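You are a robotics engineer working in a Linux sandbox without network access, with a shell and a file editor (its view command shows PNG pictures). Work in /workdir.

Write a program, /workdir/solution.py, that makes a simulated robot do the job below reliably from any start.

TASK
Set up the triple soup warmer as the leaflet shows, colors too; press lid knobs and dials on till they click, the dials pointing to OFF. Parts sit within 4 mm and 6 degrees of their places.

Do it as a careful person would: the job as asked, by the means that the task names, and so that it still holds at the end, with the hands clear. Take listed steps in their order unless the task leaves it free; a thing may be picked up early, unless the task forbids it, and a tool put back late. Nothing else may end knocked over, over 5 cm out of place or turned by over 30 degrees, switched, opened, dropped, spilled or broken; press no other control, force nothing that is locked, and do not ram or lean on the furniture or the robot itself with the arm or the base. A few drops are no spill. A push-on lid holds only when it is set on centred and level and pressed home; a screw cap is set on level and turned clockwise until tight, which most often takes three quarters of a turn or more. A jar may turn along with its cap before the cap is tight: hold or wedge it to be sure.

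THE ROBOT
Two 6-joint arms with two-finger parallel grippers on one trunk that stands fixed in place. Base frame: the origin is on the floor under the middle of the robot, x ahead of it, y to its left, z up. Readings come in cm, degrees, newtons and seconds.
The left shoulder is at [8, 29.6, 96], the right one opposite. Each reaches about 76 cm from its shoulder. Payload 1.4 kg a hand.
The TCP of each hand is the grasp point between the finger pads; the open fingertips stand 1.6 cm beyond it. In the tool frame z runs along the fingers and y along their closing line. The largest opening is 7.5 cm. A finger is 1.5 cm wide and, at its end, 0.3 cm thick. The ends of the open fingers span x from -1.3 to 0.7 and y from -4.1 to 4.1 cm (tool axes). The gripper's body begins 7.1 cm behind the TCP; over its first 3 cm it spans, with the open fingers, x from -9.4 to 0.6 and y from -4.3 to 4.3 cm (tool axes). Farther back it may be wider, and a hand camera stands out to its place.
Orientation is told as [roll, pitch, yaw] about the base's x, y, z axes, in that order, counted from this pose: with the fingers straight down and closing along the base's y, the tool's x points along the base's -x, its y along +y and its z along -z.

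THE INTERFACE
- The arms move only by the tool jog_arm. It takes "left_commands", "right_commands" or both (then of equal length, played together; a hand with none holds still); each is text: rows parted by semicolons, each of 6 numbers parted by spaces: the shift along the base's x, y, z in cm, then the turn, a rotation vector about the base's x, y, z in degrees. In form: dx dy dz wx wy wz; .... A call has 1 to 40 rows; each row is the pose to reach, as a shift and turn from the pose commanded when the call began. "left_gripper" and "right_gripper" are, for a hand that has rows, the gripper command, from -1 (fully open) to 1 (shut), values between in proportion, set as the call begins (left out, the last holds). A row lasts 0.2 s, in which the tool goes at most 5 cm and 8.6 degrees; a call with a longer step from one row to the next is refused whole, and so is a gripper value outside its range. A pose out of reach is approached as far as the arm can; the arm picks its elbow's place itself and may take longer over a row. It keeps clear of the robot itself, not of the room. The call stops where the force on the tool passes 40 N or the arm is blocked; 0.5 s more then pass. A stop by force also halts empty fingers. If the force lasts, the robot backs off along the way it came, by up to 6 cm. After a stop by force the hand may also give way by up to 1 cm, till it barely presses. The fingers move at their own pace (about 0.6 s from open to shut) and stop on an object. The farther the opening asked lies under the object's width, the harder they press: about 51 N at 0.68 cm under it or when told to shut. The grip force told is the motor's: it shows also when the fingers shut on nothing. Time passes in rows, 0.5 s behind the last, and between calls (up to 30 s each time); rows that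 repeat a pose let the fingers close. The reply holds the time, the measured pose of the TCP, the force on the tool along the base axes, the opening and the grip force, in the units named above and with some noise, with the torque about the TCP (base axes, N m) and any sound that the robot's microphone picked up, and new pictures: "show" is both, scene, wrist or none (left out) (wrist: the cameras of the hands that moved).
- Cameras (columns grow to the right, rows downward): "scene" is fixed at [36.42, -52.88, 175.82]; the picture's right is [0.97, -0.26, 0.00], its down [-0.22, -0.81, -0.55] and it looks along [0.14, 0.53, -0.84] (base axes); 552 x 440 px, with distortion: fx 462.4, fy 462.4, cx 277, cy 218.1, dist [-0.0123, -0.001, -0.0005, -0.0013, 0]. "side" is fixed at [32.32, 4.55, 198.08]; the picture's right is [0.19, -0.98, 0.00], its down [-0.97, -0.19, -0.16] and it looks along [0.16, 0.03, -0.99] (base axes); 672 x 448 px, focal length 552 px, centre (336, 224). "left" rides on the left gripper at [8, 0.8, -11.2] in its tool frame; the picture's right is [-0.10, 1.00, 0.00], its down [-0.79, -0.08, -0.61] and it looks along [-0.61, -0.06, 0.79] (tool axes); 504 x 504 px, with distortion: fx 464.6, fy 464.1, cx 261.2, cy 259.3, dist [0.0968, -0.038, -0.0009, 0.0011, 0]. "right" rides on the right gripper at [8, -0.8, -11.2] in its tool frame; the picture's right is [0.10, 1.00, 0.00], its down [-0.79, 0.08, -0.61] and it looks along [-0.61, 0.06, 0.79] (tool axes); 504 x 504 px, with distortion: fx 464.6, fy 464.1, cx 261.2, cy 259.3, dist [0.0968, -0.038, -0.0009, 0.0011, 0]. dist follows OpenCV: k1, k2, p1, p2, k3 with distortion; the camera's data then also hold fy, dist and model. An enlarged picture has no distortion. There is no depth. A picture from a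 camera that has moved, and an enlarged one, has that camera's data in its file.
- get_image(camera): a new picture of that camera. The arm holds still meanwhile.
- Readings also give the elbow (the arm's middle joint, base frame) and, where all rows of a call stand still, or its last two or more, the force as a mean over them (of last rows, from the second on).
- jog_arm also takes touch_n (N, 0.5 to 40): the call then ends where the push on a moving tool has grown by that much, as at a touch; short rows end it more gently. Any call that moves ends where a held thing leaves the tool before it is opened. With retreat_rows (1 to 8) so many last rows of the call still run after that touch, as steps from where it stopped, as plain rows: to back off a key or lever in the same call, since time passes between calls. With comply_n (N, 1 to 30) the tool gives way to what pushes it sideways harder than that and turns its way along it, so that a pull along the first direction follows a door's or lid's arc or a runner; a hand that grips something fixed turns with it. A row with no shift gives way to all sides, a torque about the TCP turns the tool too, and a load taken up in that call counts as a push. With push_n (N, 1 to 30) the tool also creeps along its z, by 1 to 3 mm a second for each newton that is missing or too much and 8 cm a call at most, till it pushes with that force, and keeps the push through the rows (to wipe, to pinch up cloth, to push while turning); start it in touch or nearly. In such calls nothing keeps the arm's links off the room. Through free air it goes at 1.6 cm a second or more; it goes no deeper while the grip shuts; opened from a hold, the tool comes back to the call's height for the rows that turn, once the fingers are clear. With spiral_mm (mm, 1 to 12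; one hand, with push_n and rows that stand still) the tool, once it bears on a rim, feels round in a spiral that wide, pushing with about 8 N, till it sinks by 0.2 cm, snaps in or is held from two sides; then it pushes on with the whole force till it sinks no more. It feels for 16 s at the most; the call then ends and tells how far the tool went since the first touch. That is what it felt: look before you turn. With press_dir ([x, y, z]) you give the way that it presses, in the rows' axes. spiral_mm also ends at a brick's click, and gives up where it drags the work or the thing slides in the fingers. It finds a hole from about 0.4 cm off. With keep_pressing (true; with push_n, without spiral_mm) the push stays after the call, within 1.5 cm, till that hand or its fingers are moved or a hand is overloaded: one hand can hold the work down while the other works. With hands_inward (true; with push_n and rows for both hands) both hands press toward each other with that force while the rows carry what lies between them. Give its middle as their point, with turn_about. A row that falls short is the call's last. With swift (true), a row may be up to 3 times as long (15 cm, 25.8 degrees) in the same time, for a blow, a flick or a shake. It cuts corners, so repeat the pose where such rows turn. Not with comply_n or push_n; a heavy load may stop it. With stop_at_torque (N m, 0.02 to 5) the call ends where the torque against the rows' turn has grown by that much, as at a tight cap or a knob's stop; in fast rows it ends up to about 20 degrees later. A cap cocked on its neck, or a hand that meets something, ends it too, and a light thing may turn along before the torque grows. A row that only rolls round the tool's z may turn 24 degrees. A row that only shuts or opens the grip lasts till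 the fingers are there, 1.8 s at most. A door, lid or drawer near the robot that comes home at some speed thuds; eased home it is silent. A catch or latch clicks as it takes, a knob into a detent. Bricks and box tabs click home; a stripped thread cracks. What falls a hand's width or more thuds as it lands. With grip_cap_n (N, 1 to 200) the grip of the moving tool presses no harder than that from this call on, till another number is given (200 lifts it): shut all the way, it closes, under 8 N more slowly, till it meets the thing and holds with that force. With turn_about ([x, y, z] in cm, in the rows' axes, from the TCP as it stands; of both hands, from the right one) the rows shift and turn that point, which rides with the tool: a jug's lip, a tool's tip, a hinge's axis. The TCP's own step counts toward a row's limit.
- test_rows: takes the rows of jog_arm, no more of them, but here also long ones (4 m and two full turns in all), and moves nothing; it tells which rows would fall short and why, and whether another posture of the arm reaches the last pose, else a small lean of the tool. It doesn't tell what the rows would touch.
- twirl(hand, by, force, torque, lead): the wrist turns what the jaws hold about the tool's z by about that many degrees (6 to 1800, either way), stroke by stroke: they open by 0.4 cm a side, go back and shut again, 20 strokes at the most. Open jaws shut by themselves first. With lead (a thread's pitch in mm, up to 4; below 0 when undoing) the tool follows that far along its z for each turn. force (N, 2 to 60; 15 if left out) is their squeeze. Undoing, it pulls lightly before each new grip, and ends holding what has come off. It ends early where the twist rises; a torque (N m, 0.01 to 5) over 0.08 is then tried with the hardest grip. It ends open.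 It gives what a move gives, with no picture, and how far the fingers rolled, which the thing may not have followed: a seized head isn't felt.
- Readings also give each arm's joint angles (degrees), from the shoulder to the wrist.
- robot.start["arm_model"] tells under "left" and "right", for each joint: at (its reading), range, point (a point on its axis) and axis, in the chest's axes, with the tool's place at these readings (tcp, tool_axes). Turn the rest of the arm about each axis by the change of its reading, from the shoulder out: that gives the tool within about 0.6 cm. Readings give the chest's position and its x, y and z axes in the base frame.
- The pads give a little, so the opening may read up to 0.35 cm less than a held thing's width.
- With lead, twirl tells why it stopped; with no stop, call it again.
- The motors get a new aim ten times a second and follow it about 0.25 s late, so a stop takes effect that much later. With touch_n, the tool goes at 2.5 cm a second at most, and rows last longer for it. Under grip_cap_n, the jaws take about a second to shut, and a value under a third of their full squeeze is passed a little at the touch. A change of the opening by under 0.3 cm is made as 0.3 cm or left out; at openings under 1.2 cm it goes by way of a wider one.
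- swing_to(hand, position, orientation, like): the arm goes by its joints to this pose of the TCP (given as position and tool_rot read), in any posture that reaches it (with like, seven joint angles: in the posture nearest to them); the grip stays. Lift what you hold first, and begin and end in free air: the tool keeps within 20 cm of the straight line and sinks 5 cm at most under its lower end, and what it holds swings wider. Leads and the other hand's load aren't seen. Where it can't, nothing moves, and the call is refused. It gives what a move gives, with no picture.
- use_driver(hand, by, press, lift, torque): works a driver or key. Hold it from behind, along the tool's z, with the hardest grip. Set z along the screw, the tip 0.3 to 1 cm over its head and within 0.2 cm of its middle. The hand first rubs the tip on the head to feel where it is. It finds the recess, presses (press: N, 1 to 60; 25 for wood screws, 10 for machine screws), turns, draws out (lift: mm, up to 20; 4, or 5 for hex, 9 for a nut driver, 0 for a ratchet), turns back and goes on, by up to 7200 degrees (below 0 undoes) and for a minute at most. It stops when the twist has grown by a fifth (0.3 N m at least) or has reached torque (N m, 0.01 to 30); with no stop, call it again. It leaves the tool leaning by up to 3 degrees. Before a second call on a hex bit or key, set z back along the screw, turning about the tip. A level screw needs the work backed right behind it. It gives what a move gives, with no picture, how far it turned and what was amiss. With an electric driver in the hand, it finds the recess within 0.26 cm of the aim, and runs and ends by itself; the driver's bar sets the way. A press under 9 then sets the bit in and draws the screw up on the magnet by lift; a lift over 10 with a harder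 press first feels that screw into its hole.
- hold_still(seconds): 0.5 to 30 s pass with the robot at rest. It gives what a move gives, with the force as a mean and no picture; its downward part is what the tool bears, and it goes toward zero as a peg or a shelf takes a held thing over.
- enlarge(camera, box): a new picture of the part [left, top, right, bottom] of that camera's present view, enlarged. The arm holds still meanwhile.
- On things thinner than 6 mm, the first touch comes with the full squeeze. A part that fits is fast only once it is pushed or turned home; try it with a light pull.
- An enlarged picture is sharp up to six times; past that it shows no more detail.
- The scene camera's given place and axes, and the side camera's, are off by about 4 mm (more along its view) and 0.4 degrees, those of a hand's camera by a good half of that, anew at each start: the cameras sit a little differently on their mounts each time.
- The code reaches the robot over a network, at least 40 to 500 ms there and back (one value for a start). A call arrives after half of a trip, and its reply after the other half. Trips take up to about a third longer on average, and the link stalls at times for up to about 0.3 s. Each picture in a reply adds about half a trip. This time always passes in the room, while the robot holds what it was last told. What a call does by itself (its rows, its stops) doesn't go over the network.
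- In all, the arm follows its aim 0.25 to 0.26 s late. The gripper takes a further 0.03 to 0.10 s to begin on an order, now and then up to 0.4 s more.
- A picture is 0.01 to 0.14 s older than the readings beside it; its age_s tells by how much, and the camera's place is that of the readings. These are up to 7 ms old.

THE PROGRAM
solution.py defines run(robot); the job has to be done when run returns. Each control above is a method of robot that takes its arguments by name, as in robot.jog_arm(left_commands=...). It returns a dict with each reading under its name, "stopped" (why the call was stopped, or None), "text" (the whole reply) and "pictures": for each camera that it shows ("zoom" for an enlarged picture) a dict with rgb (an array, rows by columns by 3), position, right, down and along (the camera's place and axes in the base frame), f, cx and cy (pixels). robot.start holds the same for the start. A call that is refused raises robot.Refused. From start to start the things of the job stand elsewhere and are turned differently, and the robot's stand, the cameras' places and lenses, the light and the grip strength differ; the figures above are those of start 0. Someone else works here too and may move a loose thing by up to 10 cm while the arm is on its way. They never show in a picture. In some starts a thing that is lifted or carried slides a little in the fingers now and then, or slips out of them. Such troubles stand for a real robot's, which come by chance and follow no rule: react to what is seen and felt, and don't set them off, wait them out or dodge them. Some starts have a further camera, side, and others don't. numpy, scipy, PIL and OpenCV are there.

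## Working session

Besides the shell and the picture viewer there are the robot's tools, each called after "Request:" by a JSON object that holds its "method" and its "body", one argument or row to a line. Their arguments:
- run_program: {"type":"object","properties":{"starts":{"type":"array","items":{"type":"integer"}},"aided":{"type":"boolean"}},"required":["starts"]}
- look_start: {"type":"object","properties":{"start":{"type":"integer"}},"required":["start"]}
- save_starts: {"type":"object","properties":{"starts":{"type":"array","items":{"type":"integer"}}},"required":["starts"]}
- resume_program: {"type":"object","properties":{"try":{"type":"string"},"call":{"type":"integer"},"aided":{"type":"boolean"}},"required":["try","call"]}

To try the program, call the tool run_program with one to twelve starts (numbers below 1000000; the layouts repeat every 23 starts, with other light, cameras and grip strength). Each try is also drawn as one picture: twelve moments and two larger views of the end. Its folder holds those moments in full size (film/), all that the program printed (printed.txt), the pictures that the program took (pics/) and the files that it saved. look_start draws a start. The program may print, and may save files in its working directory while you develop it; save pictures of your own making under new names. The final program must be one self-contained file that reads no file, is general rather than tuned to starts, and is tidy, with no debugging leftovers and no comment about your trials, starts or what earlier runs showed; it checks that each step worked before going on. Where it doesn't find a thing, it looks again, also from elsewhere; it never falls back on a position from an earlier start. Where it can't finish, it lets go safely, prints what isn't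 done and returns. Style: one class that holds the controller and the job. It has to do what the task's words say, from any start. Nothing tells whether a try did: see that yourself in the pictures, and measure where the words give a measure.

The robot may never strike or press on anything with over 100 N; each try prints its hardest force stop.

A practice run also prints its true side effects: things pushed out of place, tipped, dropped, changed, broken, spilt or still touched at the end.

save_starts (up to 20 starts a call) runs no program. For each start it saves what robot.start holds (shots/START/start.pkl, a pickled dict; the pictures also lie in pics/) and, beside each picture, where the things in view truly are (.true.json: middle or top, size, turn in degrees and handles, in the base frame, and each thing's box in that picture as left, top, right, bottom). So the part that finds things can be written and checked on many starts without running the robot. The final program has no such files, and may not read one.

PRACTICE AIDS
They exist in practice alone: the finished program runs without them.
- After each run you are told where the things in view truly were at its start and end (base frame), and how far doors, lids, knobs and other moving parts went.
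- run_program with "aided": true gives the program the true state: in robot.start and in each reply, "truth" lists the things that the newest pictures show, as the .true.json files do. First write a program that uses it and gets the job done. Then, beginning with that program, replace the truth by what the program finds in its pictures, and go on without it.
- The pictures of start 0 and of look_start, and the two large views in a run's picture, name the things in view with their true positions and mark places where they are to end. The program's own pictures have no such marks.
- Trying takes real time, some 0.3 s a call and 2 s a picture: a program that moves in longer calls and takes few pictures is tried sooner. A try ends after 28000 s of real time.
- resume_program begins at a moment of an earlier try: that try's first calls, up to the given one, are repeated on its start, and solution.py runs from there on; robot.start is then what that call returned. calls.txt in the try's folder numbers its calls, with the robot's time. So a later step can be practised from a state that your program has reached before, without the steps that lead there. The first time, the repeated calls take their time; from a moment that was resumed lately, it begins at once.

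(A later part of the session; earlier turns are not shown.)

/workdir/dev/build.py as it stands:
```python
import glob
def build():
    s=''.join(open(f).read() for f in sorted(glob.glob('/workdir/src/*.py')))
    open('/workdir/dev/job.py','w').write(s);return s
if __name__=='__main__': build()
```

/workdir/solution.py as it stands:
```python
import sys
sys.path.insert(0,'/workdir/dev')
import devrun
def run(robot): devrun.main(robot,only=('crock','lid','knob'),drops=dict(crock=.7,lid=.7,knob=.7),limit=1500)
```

Request:
{"method": "run_program", "body": {
  "starts": [50,51,52,53,54,55,56,57]
}}

```text
start 50: the program ran to its end; ended at 829 s after 347 calls; force stops 0; side effects: none; picture: runs/026_start50/film.png
truly, at the start (base frame, cm): warmer base middle [64.8, 17.8, 77.6], turned -88.0 degrees; small cream crock middle [69.9, 52.7, 78.4], turned -77.0 degrees; small crock lid middle [63.7, -13.2, 76.8], turned -90.0 degrees; lid rest middle [44.9, 33.9, 78.9], turned -90.0 degrees; potato soup marker middle [44.9, -1.1, 76.7], turned -90.0 degrees; small red crock middle [52.8, 62.7, 78.4], turned -77.0 degrees; small crock lid middle [49.3, -26.8, 76.8], turned -90.0 degrees; lid rest middle [44.9, 26.9, 78.9], turned -90.0 degrees; chili soup marker middle [44.9, 12.9, 76.7], turned -90.0 degrees; small green crock middle [66.8, 65.9, 78.4], turned -77.0 degrees; small crock lid middle [63.7, -26.8, 76.8], turned -90.0 degrees; lid rest middle [44.9, 19.9, 78.9], turned -90.0 degrees; pea soup marker middle [44.9, 5.9, 76.7], turned -90.0 degrees; steel spoon cup middle [55.8, 49.5, 78.8], turned -77.0 degrees; black lid knob middle [52.0, -9.0, 76.0], turned -90.0 degrees; white heat dial middle [46.0, -9.0, 75.7], turned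 -65.0 degrees
truly, at the end (base frame, cm): warmer base middle [64.8, 17.8, 77.6], turned -88.0 degrees; small cream crock middle [64.6, 31.3, 79.2], turned -103.0 degrees; small crock lid middle [65.1, 17.9, 84.1], turned -52.0 degrees; lid rest middle [44.9, 33.9, 78.9], turned -90.0 degrees; potato soup marker middle [44.9, -1.1, 76.7], turned -90.0 degrees; small red crock middle [65.0, 18.0, 79.2], turned -117.0 degrees; small crock lid middle [65.6, 4.2, 84.1], turned -72.0 degrees; lid rest middle [44.9, 26.9, 78.9], turned -90.0 degrees; chili soup marker middle [44.9, 12.9, 76.7], turned -90.0 degrees; small green crock middle [65.6, 4.2, 79.2], turned -120.0 degrees; small crock lid middle [64.6, 31.3, 84.1], turned -20.0 degrees; lid rest middle [44.9, 19.9, 78.9], turned -90.0 degrees; pea soup marker middle [44.9, 5.9, 76.7], turned -90.0 degrees; steel spoon cup middle [55.8, 49.5, 78.8], turned -77.0 degrees; black lid knob middle [64.6, 31.3, 86.2], turned -57.0 degrees; white heat dial middle [46.0, -9.0, 75.7], turned -65.0 degrees
["the lid isn't where it was", 'Traceback (most recent call last):']

start 51: the program ran to its end; ended at 1207 s after 459 calls; force stops 0; side effects: none; picture: runs/026_start51/film.png
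truly, at the start (base frame, cm): warmer base middle [64.3, 18.0, 77.6], turned -90.0 degrees; small cream crock middle [64.1, 53.1, 78.4], turned -82.0 degrees; small crock lid middle [63.5, -13.1, 76.8], turned -92.0 degrees; lid rest middle [44.9, 34.8, 78.9], turned -90.0 degrees; potato soup marker middle [44.7, -0.1, 76.7], turned -90.0 degrees; small red crock middle [47.9, 64.5, 78.4], turned -82.0 degrees; small crock lid middle [48.6, -26.1, 76.8], turned -92.0 degrees; lid rest middle [44.9, 27.8, 78.9], turned -90.0 degrees; chili soup marker middle [44.8, 13.9, 76.7], turned -90.0 degrees; small green crock middle [62.2, 66.6, 78.4], turned -82.0 degrees; small crock lid middle [63.0, -26.7, 76.8], turned -92.0 degrees; lid rest middle [44.8, 20.8, 78.9], turned -90.0 degrees; pea soup marker middle [44.7, 6.9, 76.7], turned -90.0 degrees; steel spoon cup middle [49.9, 51.1, 78.8], turned -82.0 degrees; black lid knob middle [52.0, -8.4, 76.0], turned -92.0 degrees; white heat dial middle [46.0, -8.2, 75.7], turned -67.0 degrees
truly, at the end (base frame, cm): warmer base middle [64.3, 18.0, 77.6], turned -90.0 degrees; small cream crock middle [64.7, 31.3, 79.2], turned -103.0 degrees; small crock lid middle [64.7, 4.3, 84.1], turned -97.0 degrees; lid rest middle [44.9, 34.8, 78.9], turned -90.0 degrees; potato soup marker middle [44.7, -0.1, 76.7], turned -90.0 degrees; small red crock middle [64.6, 17.8, 79.2], turned -137.0 degrees; small crock lid middle [64.7, 31.4, 84.1], turned 51.0 degrees; lid rest middle [44.9, 27.8, 78.9], turned -90.0 degrees; chili soup marker middle [44.8, 13.9, 76.7], turned -90.0 degrees; small green crock middle [64.5, 4.3, 79.2], turned -132.0 degrees; small crock lid middle [64.6, 17.8, 84.1], turned -54.0 degrees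; lid rest middle [44.8, 20.8, 78.9], turned -90.0 degrees; pea soup marker middle [44.7, 6.9, 76.7], turned -90.0 degrees; steel spoon cup middle [49.9, 51.1, 78.8], turned -82.0 degrees; black lid knob middle [74.2, 11.2, 77.7], turned 69.0 degrees; white heat dial middle [46.0, -8.2, 75.7], turned -67.0 degrees
["the knob isn't where it was", 'no hand can take the knob to its place', 'Not done: the left dial, the middle dial, the right dial, the left marker, the m']

start 52: the program ran to its end; ended at 965 s after 394 calls; force stops 0; side effects: none; picture: runs/026_start52/film.png
truly, at the start (base frame, cm): warmer base middle [64.8, 17.6, 77.6], turned -91.0 degrees; small cream crock middle [64.9, 53.9, 78.4], turned -80.0 degrees; small crock lid middle [63.7, -13.2, 76.8], turned -90.0 degrees; lid rest middle [44.4, 36.9, 78.9], turned -85.0 degrees; potato soup marker middle [47.2, 2.0, 76.7], turned -85.0 degrees; small red crock middle [48.3, 64.7, 78.4], turned -80.0 degrees; small crock lid middle [49.3, -26.8, 76.8], turned -90.0 degrees; lid rest middle [45.0, 29.9, 78.9], turned -85.0 degrees; chili soup marker middle [46.1, 16.0, 76.7], turned -85.0 degrees; small green crock middle [62.5, 67.3, 78.4], turned -80.0 degrees; small crock lid middle [63.7, -26.8, 76.8], turned -90.0 degrees; lid rest middle [45.5, 22.9, 78.9], turned -85.0 degrees; pea soup marker middle [46.7, 9.0, 76.7], turned -85.0 degrees; steel spoon cup middle [50.8, 51.3, 78.8], turned -80.0 degrees; black lid knob middle [52.0, -9.0, 76.0], turned -90.0 degrees; white heat dial middle [46.0, -9.0, 75.7], turned -65.0 degrees
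truly, at the end (base frame, cm): warmer base middle [64.8, 17.6, 77.6], turned -91.0 degrees; small cream crock middle [65.2, 30.9, 82.7], turned -69.0 degrees; small crock lid middle [63.7, -13.2, 76.8], turned -90.0 degrees; lid rest middle [44.4, 36.8, 78.9], turned -86.0 degrees; potato soup marker middle [47.2, 2.0, 76.7], turned -85.0 degrees; small red crock middle [65.3, 17.4, 79.2], turned -161.0 degrees; small crock lid middle [65.2, 17.5, 84.1], turned -65.0 degrees; lid rest middle [45.0, 29.9, 78.9], turned -85.0 degrees; chili soup marker middle [46.1, 15.9, 76.7], turned -85.0 degrees; small green crock middle [65.2, 4.2, 79.2], turned -150.0 degrees; small crock lid middle [65.2, 4.1, 84.1], turned -58.0 degrees; lid rest middle [45.5, 22.9, 78.9], turned -85.0 degrees; pea soup marker middle [46.7, 9.0, 76.7], turned -85.0 degrees; steel spoon cup middle [50.7, 51.6, 78.8], turned -79.0 degrees; black lid knob middle [65.2, 17.5, 86.2], turned -61.0 degrees; white heat dial middle [46.0, -9.0, 75.7], turned -65.0 degrees
["the red crock isn't where it was", 'the left hand fell short of its goal', "the fingers didn't come round the cream crock", 'the left hand fell short of its goal', "the fingers didn't come round the cream crock", 'Not done: the left dial, the middle dial, the right dial, the left marker, the m']

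start 53: the program ran to its end; ended at 653 s after 292 calls; force stops 0; side effects: none; picture: runs/026_start53/film.png
truly, at the start (base frame, cm): warmer base middle [64.8, 18.8, 77.6], turned -92.0 degrees; small cream crock middle [66.1, 55.0, 78.4], turned -79.0 degrees; small crock lid middle [63.7, -13.2, 76.8], turned -90.0 degrees; lid rest middle [44.8, 37.4, 78.9], turned -90.0 degrees; potato soup marker middle [44.7, 2.4, 76.7], turned -90.0 degrees; small red crock middle [49.4, 65.7, 78.4], turned -79.0 degrees; small crock lid middle [49.3, -26.8, 76.8], turned -90.0 degrees; lid rest middle [44.8, 30.4, 78.9], turned -90.0 degrees; chili soup marker middle [44.7, 16.4, 76.7], turned -90.0 degrees; small green crock middle [63.6, 68.4, 78.4], turned -79.0 degrees; small crock lid middle [63.7, -26.8, 76.8], turned -90.0 degrees; lid rest middle [44.8, 23.4, 78.9], turned -90.0 degrees; pea soup marker middle [44.7, 9.4, 76.7], turned -90.0 degrees; steel spoon cup middle [51.9, 52.4, 78.8], turned -79.0 degrees; black lid knob middle [52.0, -9.0, 76.0], turned -90.0 degrees; white heat dial middle [46.0, -9.0, 75.7], turned -65.0 degrees
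truly, at the end (base frame, cm): warmer base middle [64.8, 18.8, 77.6], turned -92.0 degrees; small cream crock middle [65.5, 32.2, 79.2], turned -102.0 degrees; small crock lid middle [65.5, 32.2, 84.1], turned -45.0 degrees; lid rest middle [44.8, 37.4, 78.9], turned -90.0 degrees; potato soup marker middle [44.7, 2.4, 76.7], turned -90.0 degrees; small red crock middle [64.9, 18.7, 79.2], turned -169.0 degrees; small crock lid middle [65.1, 18.7, 84.1], turned -56.0 degrees; lid rest middle [44.8, 30.4, 78.9], turned -90.0 degrees; chili soup marker middle [44.7, 16.4, 76.7], turned -90.0 degrees; small green crock middle [64.8, 5.1, 79.2], turned -151.0 degrees; small crock lid middle [64.8, 5.2, 84.1], turned -101.0 degrees; lid rest middle [44.8, 23.4, 78.9], turned -90.0 degrees; pea soup marker middle [44.7, 9.4, 76.7], turned -90.0 degrees; steel spoon cup middle [51.9, 52.4, 78.8], turned -79.0 degrees; black lid knob middle [53.4, -5.1, 75.2], turned -106.0 degrees; white heat dial middle [46.0, -9.0, 75.7], turned -65.0 degrees
['Traceback (most recent call last):']

start 54: the program ran to its end; ended at 663 s after 253 calls; force stops 0; side effects: none; picture: runs/026_start54/film.png
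truly, at the start (base frame, cm): warmer base middle [64.7, 17.3, 77.6], turned -89.0 degrees; small cream crock middle [66.2, 52.7, 78.4], turned -82.0 degrees; small crock lid middle [63.7, -13.2, 76.8], turned -90.0 degrees; lid rest middle [46.1, 36.3, 78.9], turned -90.0 degrees; potato soup marker middle [45.9, 1.3, 76.7], turned -90.0 degrees; small red crock middle [50.1, 64.3, 78.4], turned -82.0 degrees; small crock lid middle [49.3, -26.8, 76.8], turned -90.0 degrees; lid rest middle [46.1, 29.3, 78.9], turned -90.0 degrees; chili soup marker middle [46.0, 15.3, 76.7], turned -90.0 degrees; small green crock middle [64.4, 66.2, 78.4], turned -82.0 degrees; small crock lid middle [63.7, -26.8, 76.8], turned -90.0 degrees; lid rest middle [46.0, 22.3, 78.9], turned -90.0 degrees; pea soup marker middle [45.9, 8.3, 76.7], turned -90.0 degrees; steel spoon cup middle [51.9, 50.9, 78.8], turned -82.0 degrees; black lid knob middle [52.0, -9.0, 76.0], turned -90.0 degrees; white heat dial middle [46.0, -9.0, 75.7], turned -65.0 degrees
truly, at the end (base frame, cm): warmer base middle [64.7, 17.3, 77.6], turned -89.0 degrees; small cream crock middle [80.8, 47.8, 77.6], turned -61.0 degrees; small crock lid middle [63.7, -13.2, 76.8], turned -90.0 degrees; lid rest middle [46.1, 36.3, 78.9], turned -90.0 degrees; potato soup marker middle [45.9, 1.3, 76.7], turned -90.0 degrees; small red crock middle [65.0, 17.4, 79.2], turned 111.0 degrees; small crock lid middle [65.1, 17.4, 84.1], turned -65.0 degrees; lid rest middle [46.1, 29.3, 78.9], turned -90.0 degrees; chili soup marker middle [46.0, 15.3, 76.7], turned -90.0 degrees; small green crock middle [77.2, 28.1, 79.2], turned -112.0 degrees; small crock lid middle [63.7, -26.8, 76.8], turned -90.0 degrees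; lid rest middle [46.0, 22.3, 78.9], turned -90.0 degrees; pea soup marker middle [45.9, 8.3, 76.7], turned -90.0 degrees; steel spoon cup middle [51.9, 50.9, 78.8], turned -82.0 degrees; black lid knob middle [65.1, 17.4, 86.2], turned -64.0 degrees; white heat dial middle [46.0, -9.0, 75.7], turned -65.0 degrees
["the red crock isn't where it was", 'no hand can take the cream crock to its place', 'no hand can take the green crock to its place', 'no hand can take the cream crock to its place', 'no hand can take the green crock to its place', 'Not done: the left dial, the middle dial, the right dial, the left marker, the m']

start 55: the program ran to its end; ended at 718 s after 282 calls; force stops 0; side effects: none; picture: runs/026_start55/film.png
truly, at the start (base frame, cm): warmer base middle [64.7, 18.9, 77.6], turned -87.0 degrees; small cream crock middle [65.3, 50.2, 78.4], turned -93.0 degrees; small crock lid middle [63.7, -13.2, 76.8], turned -90.0 degrees; lid rest middle [46.0, 34.3, 78.9], turned -90.0 degrees; potato soup marker middle [45.8, -0.7, 76.7], turned -90.0 degrees; small red crock middle [51.7, 64.6, 78.4], turned -93.0 degrees; small crock lid middle [49.3, -26.8, 76.8], turned -90.0 degrees; lid rest middle [46.0, 27.3, 78.9], turned -90.0 degrees; chili soup marker middle [45.9, 13.3, 76.7], turned -90.0 degrees; small green crock middle [66.1, 63.8, 78.4], turned -93.0 degrees; small crock lid middle [63.7, -26.8, 76.8], turned -90.0 degrees; lid rest middle [45.9, 20.3, 78.9], turned -90.0 degrees; pea soup marker middle [45.9, 6.3, 76.7], turned -90.0 degrees; steel spoon cup middle [50.9, 51.1, 78.8], turned -93.0 degrees; black lid knob middle [52.0, -9.0, 76.0], turned -90.0 degrees; white heat dial middle [46.0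, -9.0, 75.7], turned -65.0 degrees
truly, at the end (base frame, cm): warmer base middle [64.7, 18.9, 77.6], turned -87.0 degrees; small cream crock middle [64.5, 32.2, 79.2], turned -111.0 degrees; small crock lid middle [64.5, 32.2, 84.1], turned -47.0 degrees; lid rest middle [46.0, 34.3, 78.9], turned -90.0 degrees; potato soup marker middle [45.8, -0.7, 76.7], turned -90.0 degrees; small red crock middle [65.0, 19.1, 79.2], turned -137.0 degrees; small crock lid middle [65.1, 19.1, 84.1], turned -57.0 degrees; lid rest middle [46.0, 27.3, 78.9], turned -90.0 degrees; chili soup marker middle [45.9, 13.3, 76.7], turned -90.0 degrees; small green crock middle [65.6, 5.4, 79.2], turned -125.0 degrees; small crock lid middle [65.5, 5.4, 84.1], turned -59.0 degrees; lid rest middle [45.9, 20.3, 78.9], turned -90.0 degrees; pea soup marker middle [45.9, 6.3, 76.7], turned -90.0 degrees; steel spoon cup middle [50.9, 51.1, 78.8], turned -93.0 degrees; black lid knob middle [47.8, 4.4, 76.4], turned -110.0 degrees; white heat dial middle [46.0, -9.0, 75.7], turned -65.0 degrees
['Traceback (most recent call last):']

start 56: the program ran to its end; ended at 419 s after 189 calls; force stops 0; side effects: none; picture: runs/026_start56/film.png
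truly, at the start (base frame, cm): warmer base middle [64.3, 18.0, 77.6], turned -90.0 degrees; small cream crock middle [62.6, 52.8, 78.4], turned -92.0 degrees; small crock lid middle [65.5, -13.4, 76.8], turned -92.0 degrees; lid rest middle [46.6, 35.8, 78.9], turned -89.0 degrees; potato soup marker middle [47.1, 0.8, 76.7], turned -89.0 degrees; small red crock middle [48.8, 67.0, 78.4], turned -92.0 degrees; small crock lid middle [50.5, -26.4, 76.8], turned -92.0 degrees; lid rest middle [46.7, 28.8, 78.9], turned -89.0 degrees; chili soup marker middle [46.9, 14.8, 76.7], turned -89.0 degrees; small green crock middle [63.2, 66.4, 78.4], turned -92.0 degrees; small crock lid middle [64.9, -27.0, 76.8], turned -92.0 degrees; lid rest middle [46.8, 21.8, 78.9], turned -89.0 degrees; pea soup marker middle [47.0, 7.8, 76.7], turned -89.0 degrees; steel spoon cup middle [48.2, 53.4, 78.8], turned -92.0 degrees; black lid knob middle [54.0, -8.7, 76.0], turned -92.0 degrees; white heat dial middle [48.0, -8.5, 75.7], turned -67.0 degrees
truly, at the end (base frame, cm): warmer base middle [64.3, 18.0, 77.6], turned -90.0 degrees; small cream crock middle [64.7, 31.4, 79.2], turned -94.0 degrees; small crock lid middle [63.4, -16.3, 77.6], turned -94.0 degrees; lid rest middle [46.6, 35.8, 78.9], turned -89.0 degrees; potato soup marker middle [47.1, 0.8, 76.7], turned -89.0 degrees; small red crock middle [64.7, 17.9, 79.2], turned -153.0 degrees; small crock lid middle [56.1, -19.7, 78.0], turned -89.0 degrees; lid rest middle [46.7, 28.8, 78.9], turned -89.0 degrees; chili soup marker middle [46.9, 14.8, 76.7], turned -89.0 degrees; small green crock middle [64.8, 4.3, 79.2], turned -134.0 degrees; small crock lid middle [64.8, 4.4, 84.1], turned -70.0 degrees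; lid rest middle [46.8, 21.8, 78.9], turned -89.0 degrees; pea soup marker middle [47.0, 7.8, 76.7], turned -89.0 degrees; steel spoon cup middle [48.3, 53.4, 78.8], turned -92.0 degrees; black lid knob middle [54.0, -8.7, 76.0], turned -92.0 degrees; white heat dial middle [48.0, -8.5, 75.7], turned -67.0 degrees
['Traceback (most recent call last):']

start 57: the program ran to its end; ended at 638 s after 246 calls; force stops 0; side effects: none; picture: runs/026_start57/film.png
truly, at the start (base frame, cm): warmer base middle [64.3, 18.0, 77.6], turned -90.0 degrees; small cream crock middle [65.5, 49.6, 78.4], turned -98.0 degrees; small crock lid middle [63.7, -13.2, 76.8], turned -90.0 degrees; lid rest middle [44.9, 35.2, 78.9], turned -88.0 degrees; potato soup marker middle [46.3, 0.2, 76.7], turned -88.0 degrees; small red crock middle [53.0, 65.0, 78.4], turned -98.0 degrees; small crock lid middle [49.3, -26.8, 76.8], turned -90.0 degrees; lid rest middle [45.2, 28.2, 78.9], turned -88.0 degrees; chili soup marker middle [45.8, 14.2, 76.7], turned -88.0 degrees; small green crock middle [67.3, 63.1, 78.4], turned -98.0 degrees; small crock lid middle [63.7, -26.8, 76.8], turned -90.0 degrees; lid rest middle [45.5, 21.2, 78.9], turned -88.0 degrees; pea soup marker middle [46.1, 7.2, 76.7], turned -88.0 degrees; steel spoon cup middle [51.2, 51.5, 78.8], turned -98.0 degrees; black lid knob middle [52.0, -9.0, 76.0], turned -90.0 degrees; white heat dial middle [46.0, -9.0, 75.7], turned -65.0 degrees
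truly, at the end (base frame, cm): warmer base middle [64.3, 18.0, 77.6], turned -90.0 degrees; small cream crock middle [66.6, 44.6, 78.5], turned -84.0 degrees; small crock lid middle [63.7, -13.2, 76.8], turned -90.0 degrees; lid rest middle [44.9, 35.2, 78.9], turned -88.0 degrees; potato soup marker middle [46.3, 0.2, 76.7], turned -88.0 degrees; small red crock middle [64.7, 31.2, 82.9], turned -147.0 degrees; small crock lid middle [53.4, -23.9, 77.6], turned -78.0 degrees; lid rest middle [45.2, 28.2, 78.9], turned -88.0 degrees; chili soup marker middle [45.8, 14.2, 76.7], turned -88.0 degrees; small green crock middle [64.7, 4.5, 79.2], turned -161.0 degrees; small crock lid middle [64.7, 4.5, 84.1], turned -73.0 degrees; lid rest middle [45.5, 21.2, 78.9], turned -88.0 degrees; pea soup marker middle [46.1, 7.2, 76.7], turned -88.0 degrees; steel spoon cup middle [51.2, 51.5, 78.8], turned -98.0 degrees; black lid knob middle [64.7, 4.5, 86.2], turned -74.0 degrees; white heat dial middle [46.0, -9.0, 75.7], turned -65.0 degrees
['the left hand fell short of its goal', 'the left hand fell short of its goal', 'the left hand fell short of its goal', 'the left hand fell short of its goal', 'the left hand fell short of its goal', 'Not done: the left dial, the middle dial, the right dial, the left marker, the m']
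```

```bash
cd /workdir; ls; ls runs | tail -20; wc -l src/*.py; cat dev/rep.sh; cat dev/mk.sh
```

```text
dev
pics
runs
shots
solution.py
src
src_v1
start0
v
025_start23
025_start24
025_start25
025_start26
025_start27
025_start28
025_start37
025_start38
025_start39
025_start40
025_start41
025_start44
026_start50
026_start51
026_start52
026_start53
026_start54
026_start55
026_start56
026_start57
  248 src/a_geometry.py
  166 src/b_kit.py
  252 src/c_helpers.py
  307 src/d_estimate.py
  185 src/e_motion.py
  545 src/f_job.py
 1703 total
#!/bin/bash
# summary of a batch
for d in /workdir/runs/$1*; do echo "== $(basename $d) $(grep 'END real' $d/log.txt | cut -d' ' -f1-7) misses: $(awk '/PICK/{k=$4; if($5!~/^\[/)k=$5} /lower False/{printf "%s ",k}' $d/log.txt) worst: $(grep FINAL $d/log.txt | sort -k4 -n | tail -1 | cut -d' ' -f2-4)"
grep -v "  see \|steer\| t[0-9]* SEATED \|PICK\|CHECKP\|lower\|push\|grip [0-9]\|heard: snap\|TEXT.*blocked\|board\|FINAL\|END real\|^warmer\|is set up" $d/log.txt | cut -c1-150 | head -${2:-14}; done
#!/bin/bash
# usage: mk.sh "resume='009*/ck_20.pkl',stop='marker'"
cd /workdir && python3 dev/build.py && cat > solution.py <<F
import sys
sys.path.insert(0,'/workdir/dev')
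import devrun
def run(robot): devrun.main(robot,$1)
F
python3 -c "import sys;sys.path.insert(0,'dev');import devrun"
```

```bash
cd /workdir; cat src/a_geometry.py src/b_kit.py
```

```text
"""Set up the triple soup warmer with two soft arms.

Every thing, camera and hand is a frame in one Kalman filter. Pictures correct the
frames by matching edge models, so the hands' pose errors are learnt on the way.
Each part is then looked at, gripped, measured in the hand, aligned over its seat,
set down or pressed home, and checked. Units are cm, degrees and newtons.
"""
from contextlib import suppress
from functools import cache
from types import SimpleNamespace as Record

import cv2
import numpy as np
from scipy.optimize import linear_sum_assignment
from scipy.spatial import ConvexHull
from scipy.spatial.transform import Rotation

# ---------------------------------------------------------------- rigid motions

DOWN = np.diag([-1.0, 1.0, -1.0])
UP = np.array([0.0, 0.0, 1.0])


def turn(vector):
    return Rotation.from_rotvec(vector, degrees=True).as_matrix()


def turn_vector(matrix):
    return Rotation.from_matrix(matrix).as_rotvec(degrees=True)


def rigid(rotation=np.eye(3), position=(0, 0, 0)):
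    pose = np.eye(4)
    pose[:3, :3], pose[:3, 3] = rotation, position
    return pose


def at(x=0.0, y=0.0, z=0.0, yaw=0.0):
    return rigid(turn([0, 0, yaw]), (x, y, z))


def inverse(pose):
    return rigid(pose[:3, :3].T, -pose[:3, :3].T @ pose[:3, 3])


def carry(pose, points):
    return np.asarray(points, float) @ pose[:3, :3].T + pose[:3, 3]


def screw(twist, pivot=np.zeros(3)):
    """The motion that turns about the pivot by twist[3:] and shifts it by twist[:3]."""
    rotation = turn(twist[3:])
    return rigid(rotation, pivot + twist[:3] - rotation @ pivot)


def between(start, end):
    """The twist about the start's origin that leads from one pose to the other."""
    return np.r_[end[:3, 3] - start[:3, 3], turn_vector(end[:3, :3] @ start[:3, :3].T)]


def lever(arm):
    """Maps a twist about some point to the same twist about that point plus arm."""
    matrix = np.eye(6)
    matrix[:3, 3:] = np.radians(np.cross(np.eye(3), arm)).T
    return matrix


def in_world(pose):
    """Maps a twist in a frame's own axes to one in world axes about the world's origin."""
    return lever(-pose[:3, 3]) @ np.kron(np.eye(2), pose[:3, :3])


def heading(pose):
    return np.degrees(np.arctan2(pose[1, 0] - pose[0, 1], pose[0, 0] + pose[1, 1]))


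def lean(pose):
    return np.degrees(np.arccos(np.clip(pose[2, 2], -1, 1)))


def levelled(pose):
    return at(*pose[:3, 3], heading(pose))


def steadied(pose):
    return levelled(pose) if lean(pose) < 4 else pose


def wrap(angle, period=360):
    return (angle + period / 2) % period - period / 2


def unit(vectors):
    return vectors / (np.linalg.norm(vectors, axis=-1, keepdims=True) + 1e-12)


def pointing(azimuth, tilt):
    """Tool axes with level jaws and the fingers tilted from straight down toward azimuth."""
    return turn([0, 0, azimuth]) @ turn([0, -tilt, 0]) @ DOWN


# ---------------------------------------------------------------- edge and solid models

SAMPLE_STEP = 0.08


def edge(centres, tangents, radius=0.0, slope=0.0):
    """Edge samples: sharp ones, or with a radius the two outlines of a round surface."""
    count = len(centres)
    rank = (np.arange(count) * 0.618034 + 0.3) % 1
    sides = (1, -1) if np.any(radius) else (1,)
    return np.vstack([np.c_[centres, unit(np.broadcast_to(tangents, (count, 3))),
                            np.broadcast_to(radius, count), np.full(count, slope),
                            np.full(count, side), rank] for side in sides])


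def spread_along(length):
    count = max(2, int(length / SAMPLE_STEP))
    return (np.arange(count) + 1.0) / (count + 1)


def line(*corners, radius=0.0):
    corners = np.array(corners, float)
    return np.vstack([edge(a + np.outer(spread_along(np.linalg.norm(b - a)), b - a), b - a, radius)
                      for a, b in zip(corners, corners[1:])])


def ring(radius, z, x=0.0, y=0.0):
    angle = 2 * np.pi * spread_along(2 * np.pi * radius)
    cos, sin = np.cos(angle), np.sin(angle)
    return edge(np.c_[x + radius * cos, y + radius * sin, z + 0 * cos], np.c_[-sin, cos, 0 * cos])


def flank(low, high, x=0.0, y=0.0):
    """The outlines of an upright cone between two (radius, z) rings."""
    (r0, z0), (r1, z1) = low, high
    length = np.hypot(r1 - r0, z1 - z0)
    share, slope = spread_along(length), (r0 - r1) / length
    radius = (r0 + share * (r1 - r0)) * length / (z1 - z0)
    z = z0 + share * (z1 - z0) - slope * radius
    return edge(np.c_[x + 0 * z, y + 0 * z, z], UP, radius, slope)


def rim(half_x, half_y, z, x=0.0, y=0.0):
    signs = ((-1, -1), (1, -1), (1, 1), (-1, 1), (-1, -1))
    return line(*[(x + i * half_x, y + j * half_y, z) for i, j in signs])


def posts(half_x, half_y, z0, z1, x=0.0, y=0.0):
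    return np.vstack([line((x + i * half_x, y + j * half_y, z0), (x + i * half_x, y + j * half_y, z1))
                      for i in (-1, 1) for j in (-1, 1)])


def block(half_x, half_y, z0, z1, x=0.0, y=0.0):
    return np.array([(x + i * half_x, y + j * half_y, z) for i in (-1, 1) for j in (-1, 1) for z in (z0, z1)])


def drum(*profile, x=0.0, y=0.0, sides=16):
    angle = np.arange(sides) * 2 * np.pi / sides
    return np.vstack([np.c_[x + r * np.cos(angle), y + r * np.sin(angle), z + 0 * angle] for r, z in profile])


def beam(start, end, radius):
    corners = np.vstack([np.eye(3), -np.eye(3), unit(block(1, 1, -1, 1))]) * radius
    return np.vstack([start + corners, end + corners])


def solid(corners):
    """A convex solid as its planes, with a ball round it."""
    planes = np.unique(ConvexHull(corners).equations.round(5), axis=0)
    centre = corners.mean(0)
    return Record(planes=planes, centre=centre, size=np.linalg.norm(corners - centre, axis=1).max())


def skin(corners, step):
    """Points on the surface of a convex solid, about one step apart."""
    points = []
    for triangle in corners[ConvexHull(corners).simplices]:
        n = int(np.linalg.norm(triangle - np.roll(triangle, 1, 0), axis=1).max() / step) + 1
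        points += [np.dot((i, j, n - i - j), triangle) / n for i in range(n + 1) for j in range(n + 1 - i)]
    points = np.vstack([corners, points])
    return points[np.unique(np.round(points / step), axis=0, return_index=True)[1]]


def shape(edges, bodies, open_bodies=(), step=1.0):
    """A thing's edges, the solids that hide what lies behind it, and those and the points that can collide."""
    solids = [solid(body) for body in bodies]
    return Record(edges=np.vstack(edges), solids=solids, bulk=solids + [solid(body) for body in open_bodies],
                  cloud=np.vstack([skin(body, step) for body in [*bodies, *open_bodies]]))


def placed(solids, pose):
    back = inverse(pose)
    return [Record(planes=s.planes @ back, centre=carry(pose, s.centre), size=s.size) for s in solids]


def gaps(solids, poses, cloud, enough=3.0):
    """The least distance of a cloud of points from each solid (rows) at each of its poses (columns)."""
    points = (cloud @ poses[:, :3, :3].transpose(0, 2, 1) + poses[:, None, :3, 3]).reshape(-1, 3)
    squares, least = (points ** 2).sum(1), np.full((len(solids), len(poses)), enough)
    for row, s in zip(least, solids):
        near = np.flatnonzero(squares - 2 * points @ s.centre < (s.size + enough) ** 2 - s.centre @ s.centre)
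        np.minimum.at(row, near // len(cloud), (points[near] @ s.planes[:, :3].T + s.planes[:, 3]).max(1))
    return least


def hidden(solids, points, eye):
    """Which points lie behind a solid as seen from the eye."""
    rays = eye - points
    directions = unit(rays)
    covered = np.zeros(len(points), bool)
    for s in solids:
        offset = s.centre - eye
        near = np.flatnonzero(~covered & (offset @ offset - (directions @ offset) ** 2 < s.size ** 2))
        if len(near):
            height = points[near] @ s.planes[:, :3].T + s.planes[:, 3] + 0.03
            rate = rays[near] @ s.planes[:, :3].T
            cross = -height / np.where(np.abs(rate) < 1e-9, 1e-9, rate)
            enter = np.where(rate <= -1e-9, cross, 0).max(1)
            leave = np.where(rate > -1e-9, cross, 1).min(1)
            covered[near] = np.maximum(enter, 0) < np.minimum(leave, 1)
    return covered


def heights(solids, points, floor):
    """The highest surface of the solids, or the floor, at each (x, y)."""
    highest = np.full(len(points), floor)
    for s in solids:
        rise = np.where(np.abs(s.planes[:, 2]) < 1e-6, 1e-6, s.planes[:, 2])
        z = -(points @ s.planes[:, :2].T + s.planes[:, 3]) / rise
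        top = z[:, rise > 0].min(1)
        highest = np.where(top > z[:, rise < 0].max(1), np.maximum(highest, top), highest)
    return highest


def outline(edges, eye):
    """Where edge samples appear from the eye: points, their outward normals, and which exist."""
    centre, axis, radius, slope, side = edges[:, :3], edges[:, 3:6], edges[:, 6], edges[:, 7], edges[:, 8]
    distance = np.linalg.norm(eye - centre, axis=1)
    sight = (eye - centre) / distance[:, None]
    across = unit(np.cross(axis, sight))
    toward = np.cross(across, axis)
    facing = (toward * sight).sum(1)
    a = (radius / distance - slope * (axis * sight).sum(1)) / np.maximum(facing, 1e-6)
    b = 1 - slope ** 2 - a ** 2
    normal = slope[:, None] * axis + a[:, None] * toward + (side * np.sqrt(np.abs(b)))[:, None] * across
    return centre + radius[:, None] * normal, normal, np.where(b > 0.05, facing, 0)


# ---------------------------------------------------------------- the kit, as measured

TABLE, TRAY, LEDGE, DECK = 74.0, 0.8, 3.6, 7.2
BAYS = (13.5, 0.0, -13.5)
SLOT, PIN, SOCKET, CUP_RING = (-9.5, 3.2), (-9.4, -3.4), (7.17, 0.0), (9.03, -6.77)


def warmer_shape():
    edges = [rim(6.5, 21.5, DECK), posts(6.5, 21.5, LEDGE, DECK),
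             line((-6.6, -21.45, 3.57), (-12.2, -21.45, 3.57), (-12.2, 21.45, 3.57), (-6.6, 21.45, 3.57)),
             ring(2.55, 5.32, *CUP_RING), ring(2.28, 5.32, *CUP_RING), ring(2.55, 2.03, *CUP_RING),
             flank((2.55, 2.03), (2.55, 5.32), *CUP_RING)]
    bodies = [block(6.5, 21.5, 0, DECK), block(2.9, 21.5, 0, LEDGE, -9.4),
              drum((2.55, 2.03), (2.55, 5.32), x=CUP_RING[0], y=CUP_RING[1])]
    for y in BAYS:
        slot, pin, socket = ((px, py + y) for px, py in (SLOT, PIN, SOCKET))
        edges += [ring(5.215, DECK, 0, y), flank((0.29, LEDGE), (0.29, 4.68), *pin),
                  rim(0.68, 2.67, 4.72, *slot), rim(0.455, 2.46, 4.72, *slot), posts(0.68, 2.67, LEDGE, 4.72, *slot),
                  rim(0.64, 1.555, 7.17, *socket), posts(0.64, 1.555, 4.5, 7.17, *socket)]
        bodies += [block(0.68, 2.67, LEDGE, 4.72, *slot), block(0.2, 0.2, LEDGE, 4.8, *pin),
                   block(0.64, 1.555, 4.5, 7.17, *socket)]
    return shape(edges, bodies, step=6)


def tray_shape(half_x, half_y, holders=()):
    edges, bodies = [rim(half_x - 0.06, half_y - 0.06, TRAY - 0.06)], [block(half_x, half_y, 0, TRAY)]
    for y, hx, hy, top in holders:
        edges += [rim(hx, hy, top, 0, y), posts(hx, hy, TRAY, top, 0, y)]
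        bodies.append(block(hx, hy, TRAY, top, 0, y))
    return shape(edges, bodies, step=6)


def dial_shape():
    return shape([ring(1.365, 1.8), ring(1.495, 0), flank((1.495, 0.05), (1.495, 1.6))],
                 [drum((1.495, 0), (1.495, 1.6), (1.365, 1.8))])


def knob_shape():
    return shape([ring(1.405, 2.14), ring(0.88, 0), flank((0.86, 0), (0.98, 0.61)),
                  flank((0.98, 0.61), (1.36, 1.29)), flank((1.36, 1.29), (1.405, 2.14))],
                 [drum((0.86, 0), (0.98, 0.61)), drum((0.98, 0.61), (1.36, 1.29), (1.405, 2.14), (0.6, 2.36))])


def marker_shape():
    return shape([rim(0.285, 2.285, 3.79), rim(0.285, 2.285, 0.01), posts(0.285, 2.285, 0, 3.8)],
                 [block(0.28, 2.29, 0, 3.8)])


def rest_shape():
    half = [(2.0, 3.6), (2.0, 6.9), (1.907, 7.3), (1.57, 7.76), (1.01, 7.93)]
    loop = half + [(-y, z) for y, z in half[::-1]]
    edges = [line(*[(x, y, z) for y, z in loop], radius=0.152) for x in (-0.657, 0.657)]
    edges += [rim(0.856, 2.36, 3.53), rim(0.856, 2.36, 2.29), posts(0.856, 2.36, 2.4, 3.4),
              rim(0.278, 1.185, 0), posts(0.278, 1.185, 0, 2.2)]
    return shape(edges, [block(0.856, 2.36, 2.29, 3.53), block(0.278, 1.185, 0, 2.29)],
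                 [np.array([(x, 1.08 * y, z + 0.15) for y, z in loop for x in (-0.83, 0.83)])])


def cup_shape():
    return shape([ring(2.02, 7.95), ring(1.895, 7.98), ring(2.02, 0), flank((2.035, 0), (2.035, 8))],
                 [drum((2.03, 0), (2.03, 7.95))])


def crock_shape():
    return shape([ring(5.615, 7.16), ring(4.68, 7.16), ring(5.645, 6.3), ring(4.7, 0.33),
                  flank((4.68, 0.5), (5.05, 6.3))],
                 [drum((4.63, 0), (5.0, 6.33), sides=24), drum((5.64, 6.33), (5.62, 7.17), sides=24)])


def lid_shape():
    return shape([ring(5.2, 0.975), ring(5.2, 0.73), ring(4.09, 1.08), ring(0.895, 2.83), ring(0.895, 1.85),
                  flank((0.895, 1.85), (0.895, 2.83)), flank((0.38, 2.83), (0.38, 3.85))],
                 [drum((5.2, 0.73), (5.2, 0.975), sides=24), drum((0.895, 1.85), (0.895, 2.83)),
                  block(0.25, 0.25, 2.83, 4)], [drum((4.4, 0), (4.1, 1.1), (1, 1.8))])


def finger_shape(side):
    """One finger, with its pad in the plane y = 0 and its back toward side."""
    back = [(x, side * y, z) for x, y, z in ((0.65, 0.32, 1.35), (0.73, 0.5, 0), (0.79, 0.61, -1),
                                             (0.84, 0.86, -2), (0.93, 1.41, -3.5))]
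    front = [(x, side * 0.06, z) for x, z in ((-0.72, 1.35), (-1.91, 0), (-3.14, -2), (-4.1, -3.5))]
    sections = [[(near, 0, z), (near, side * thick, z), (far, 0, z), (far, side * thin, z)]
                for z, near, far, thick, thin in ((1.6, 0.65, -0.45, 0.28, 0.25), (0, 0.7, -1.88, 0.48, 0.35),
                                                  (-1.5, 0.8, -2.8, 0.7, 0.45), (-5.6, 1, -5.4, 2.4, 1))]
    return shape([line(*back), line(*front)],
                 [np.vstack(sections[:3]), np.vstack(sections[2:]), block(5, 1.4, -7.1, -5.6, -4.4, side * 1.4)])


def camera_bodies(mount):
    return [carry(mount, block(1, 1, -1, 1)), beam(np.array([-2, 0, -12.3]), mount[:3, 3], 0.5)]


HAND_BODIES = [block(5, 4.3, -10.1, -6.2, -4.4), drum((3, -20), (3, -10), x=-4.4, sides=8)]
HAND_SOLIDS = [solid(body) for body in HAND_BODIES]
FINGERS = finger_shape(1), finger_shape(-1)
SHAPES = dict(warmer=warmer_shape(), tray=tray_shape(14, 13.5),
              rack=tray_shape(3.5, 21, [(y, 0.52, 2.69, 1.95) for y in (-3.5, -10.5, -17.5)]
                              + [(y, 0.66, 1.52, 2.95) for y in (3.5, 10.5, 17.5)]),
              dial=dial_shape(), knob=knob_shape(), marker=marker_shape(), rest=rest_shape(),
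              cup=cup_shape(), crock=crock_shape(), lid=lid_shape())

# The boards of the kit: their shape, the side of the warmer to search first, and the parts that they bring.
BOARDS = {
    "warmer": ("warmer", None, []),
    "crock tray": ("tray", (-6, 40), [("crock", 7.2, -6.8), ("crock", -7.2, 6.8), ("crock", 7.2, 6.8),
                                      ("cup", -7.2, -6.8)]),
    "lid tray": ("tray", (-6, -38), [("lid", -7.2, -6.8), ("lid", 7.2, 6.8), ("lid", 7.2, -6.8)]
                 + [(kind, x, 11 - 4.8 * i) for kind, x in (("dial", -10.5), ("knob", -4.5)) for i in range(3)]),
    "rack": ("rack", (-18, 0), [("rest", 0, y) for y in (17.5, 10.5, 3.5)]
             + [("marker", 0, y) for y in (-3.5, -10.5, -17.5)]),
}

# The leaflet's steps in their order, each with its seats from left to right, and the colours in that order.
LEAFLET = {
    "dial": [(PIN[0], PIN[1] + y, LEDGE) for y in BAYS],
    "marker": [(SLOT[0], SLOT[1] + y, LEDGE) for y in BAYS],
    "rest": [(SOCKET[0], y, 5.0) for y in BAYS],
    "cup": [(*CUP_RING, 2.5)],
    "crock": [(0, y, 1.6) for y in BAYS],
    "lid": [(0, 0, 6.44)] * 3,
    "knob": [(0, 0, 2.83)] * 3,
}
STACKED_ON = {"lid": "crock", "knob": "lid"}
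SIDES, COLOURS = ("left", "middle", "right"), ("cream", "red", "green")
MOST_TRIES = 6
HOLLOWS = dict(warmer=[((0, y, 1.6), 5.2) for y in BAYS], crock=[((0, 0, 0.5), 4.68)])
COLOURED = dict(marker=np.array([(x, y, z) for x, z in ((-0.3, 3.4), (0, 3.82), (0.3, 3.4)) for y in np.linspace(-1.9, 1.9, 12)]),
                crock=drum((5.15, 7.2), (5.68, 6.75)))

# The offsets at which a seat may lie from where it is believed to be, and which of them a try at each would catch.
MISSES = np.mgrid[-0.6:0.61:0.05, -0.6:0.61:0.05].reshape(2, -1).T
CATCHES = np.linalg.norm(MISSES[:, None] - MISSES, axis=2) < 0.17


def handling(width, opening, tips, entry, play=0.1, drops=(0.1,), grips=((0, 0, 0),), weight=0.1, symmetry=0,
             flat=False, press=False, falls=(90, 180), shy=0.0):
    """How a kind of part is handled.

    width, opening: between the pads, holding and coming down; tips: height of the fingertips on the part;
    grips: the pads' places ahead of and beside its axis, and their skew; entry, play: the depth of its seat and how
    well it must be lined up; drops: heights to let go at; symmetry: the turn after which it looks the same (0 if
    round); flat: it is gripped square and can't stand alone; falls: how far it is tipped when it has fallen;
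    shy: how far the pads then stay back from its axis, to keep the fingertips off the ground.
    """
    return Record(**locals())


HANDLING = dict(
    dial=handling(3.0, 4.6, 0.4, 1.25, symmetry=360, press=True),
    marker=handling(4.6, 6.2, 1.9, 1.15, symmetry=360, flat=True, falls=(90,), shy=0.8),
    rest=handling(4.35, 6.0, 5.5, 2.17, 0.1, (0.1, 0.6, 1.1, 1.5), ((0.35, 0, 0), (-0.25, 0, 18.2), (-0.25, 0, -18.2)),
                  symmetry=180, flat=True, falls=(90,), shy=0.45),
    cup=handling(4.07, 5.3, 6.7, 2.8, 0.13, (0.2, 0.7, 1.2, 1.7), ((-0.15, 0, 0),), weight=0.85),
    crock=handling(1.15, 2.6, 5.9, 5.6, 0.2, (0.15,), ((0, -5.15, 0), (0, 5.15, 0)), weight=3.3, falls=(81, 180)),
    lid=handling(1.8, 3.8, 1.95, 0.75, 0.14, weight=1.2, falls=(148,)),
    knob=handling(2.8, 4.4, 0.7, 1.2, press=True, falls=(80, 180), shy=0.3),
)

# Space to keep out of, and where the hands wait and look from, as position, then azimuth and tilt.
ROOM = [solid(block(45, 70, 50, TABLE, 81.5, 18)), solid(block(60, 10, 50, 150, 50, -62))]
LEAFLET_SPACE = solid(np.array([(x, y, z) for x, z in ((13, 0), (25, 35), (45, 35), (45, 0)) for y in (-30, 30)]))
WITHIN_BOTH_REACHES = np.array([30, 10])
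PARKS = dict(left=((34, 42, 104), (-30, 38)), right=((31, -29, 104), (48, 45)))
OUTLOOKS = [("left", (44, 18, 98), (-10, 5)), ("right", (44, -16, 95), (15, 5)), ("left", (46, 50, 99), (25, 10)),
            ("left", (40, 28, 100), (0, 5)), ("left", (40, 6, 100), (-25, 5)), ("right", (42, -4, 98), (45, 15))]
```

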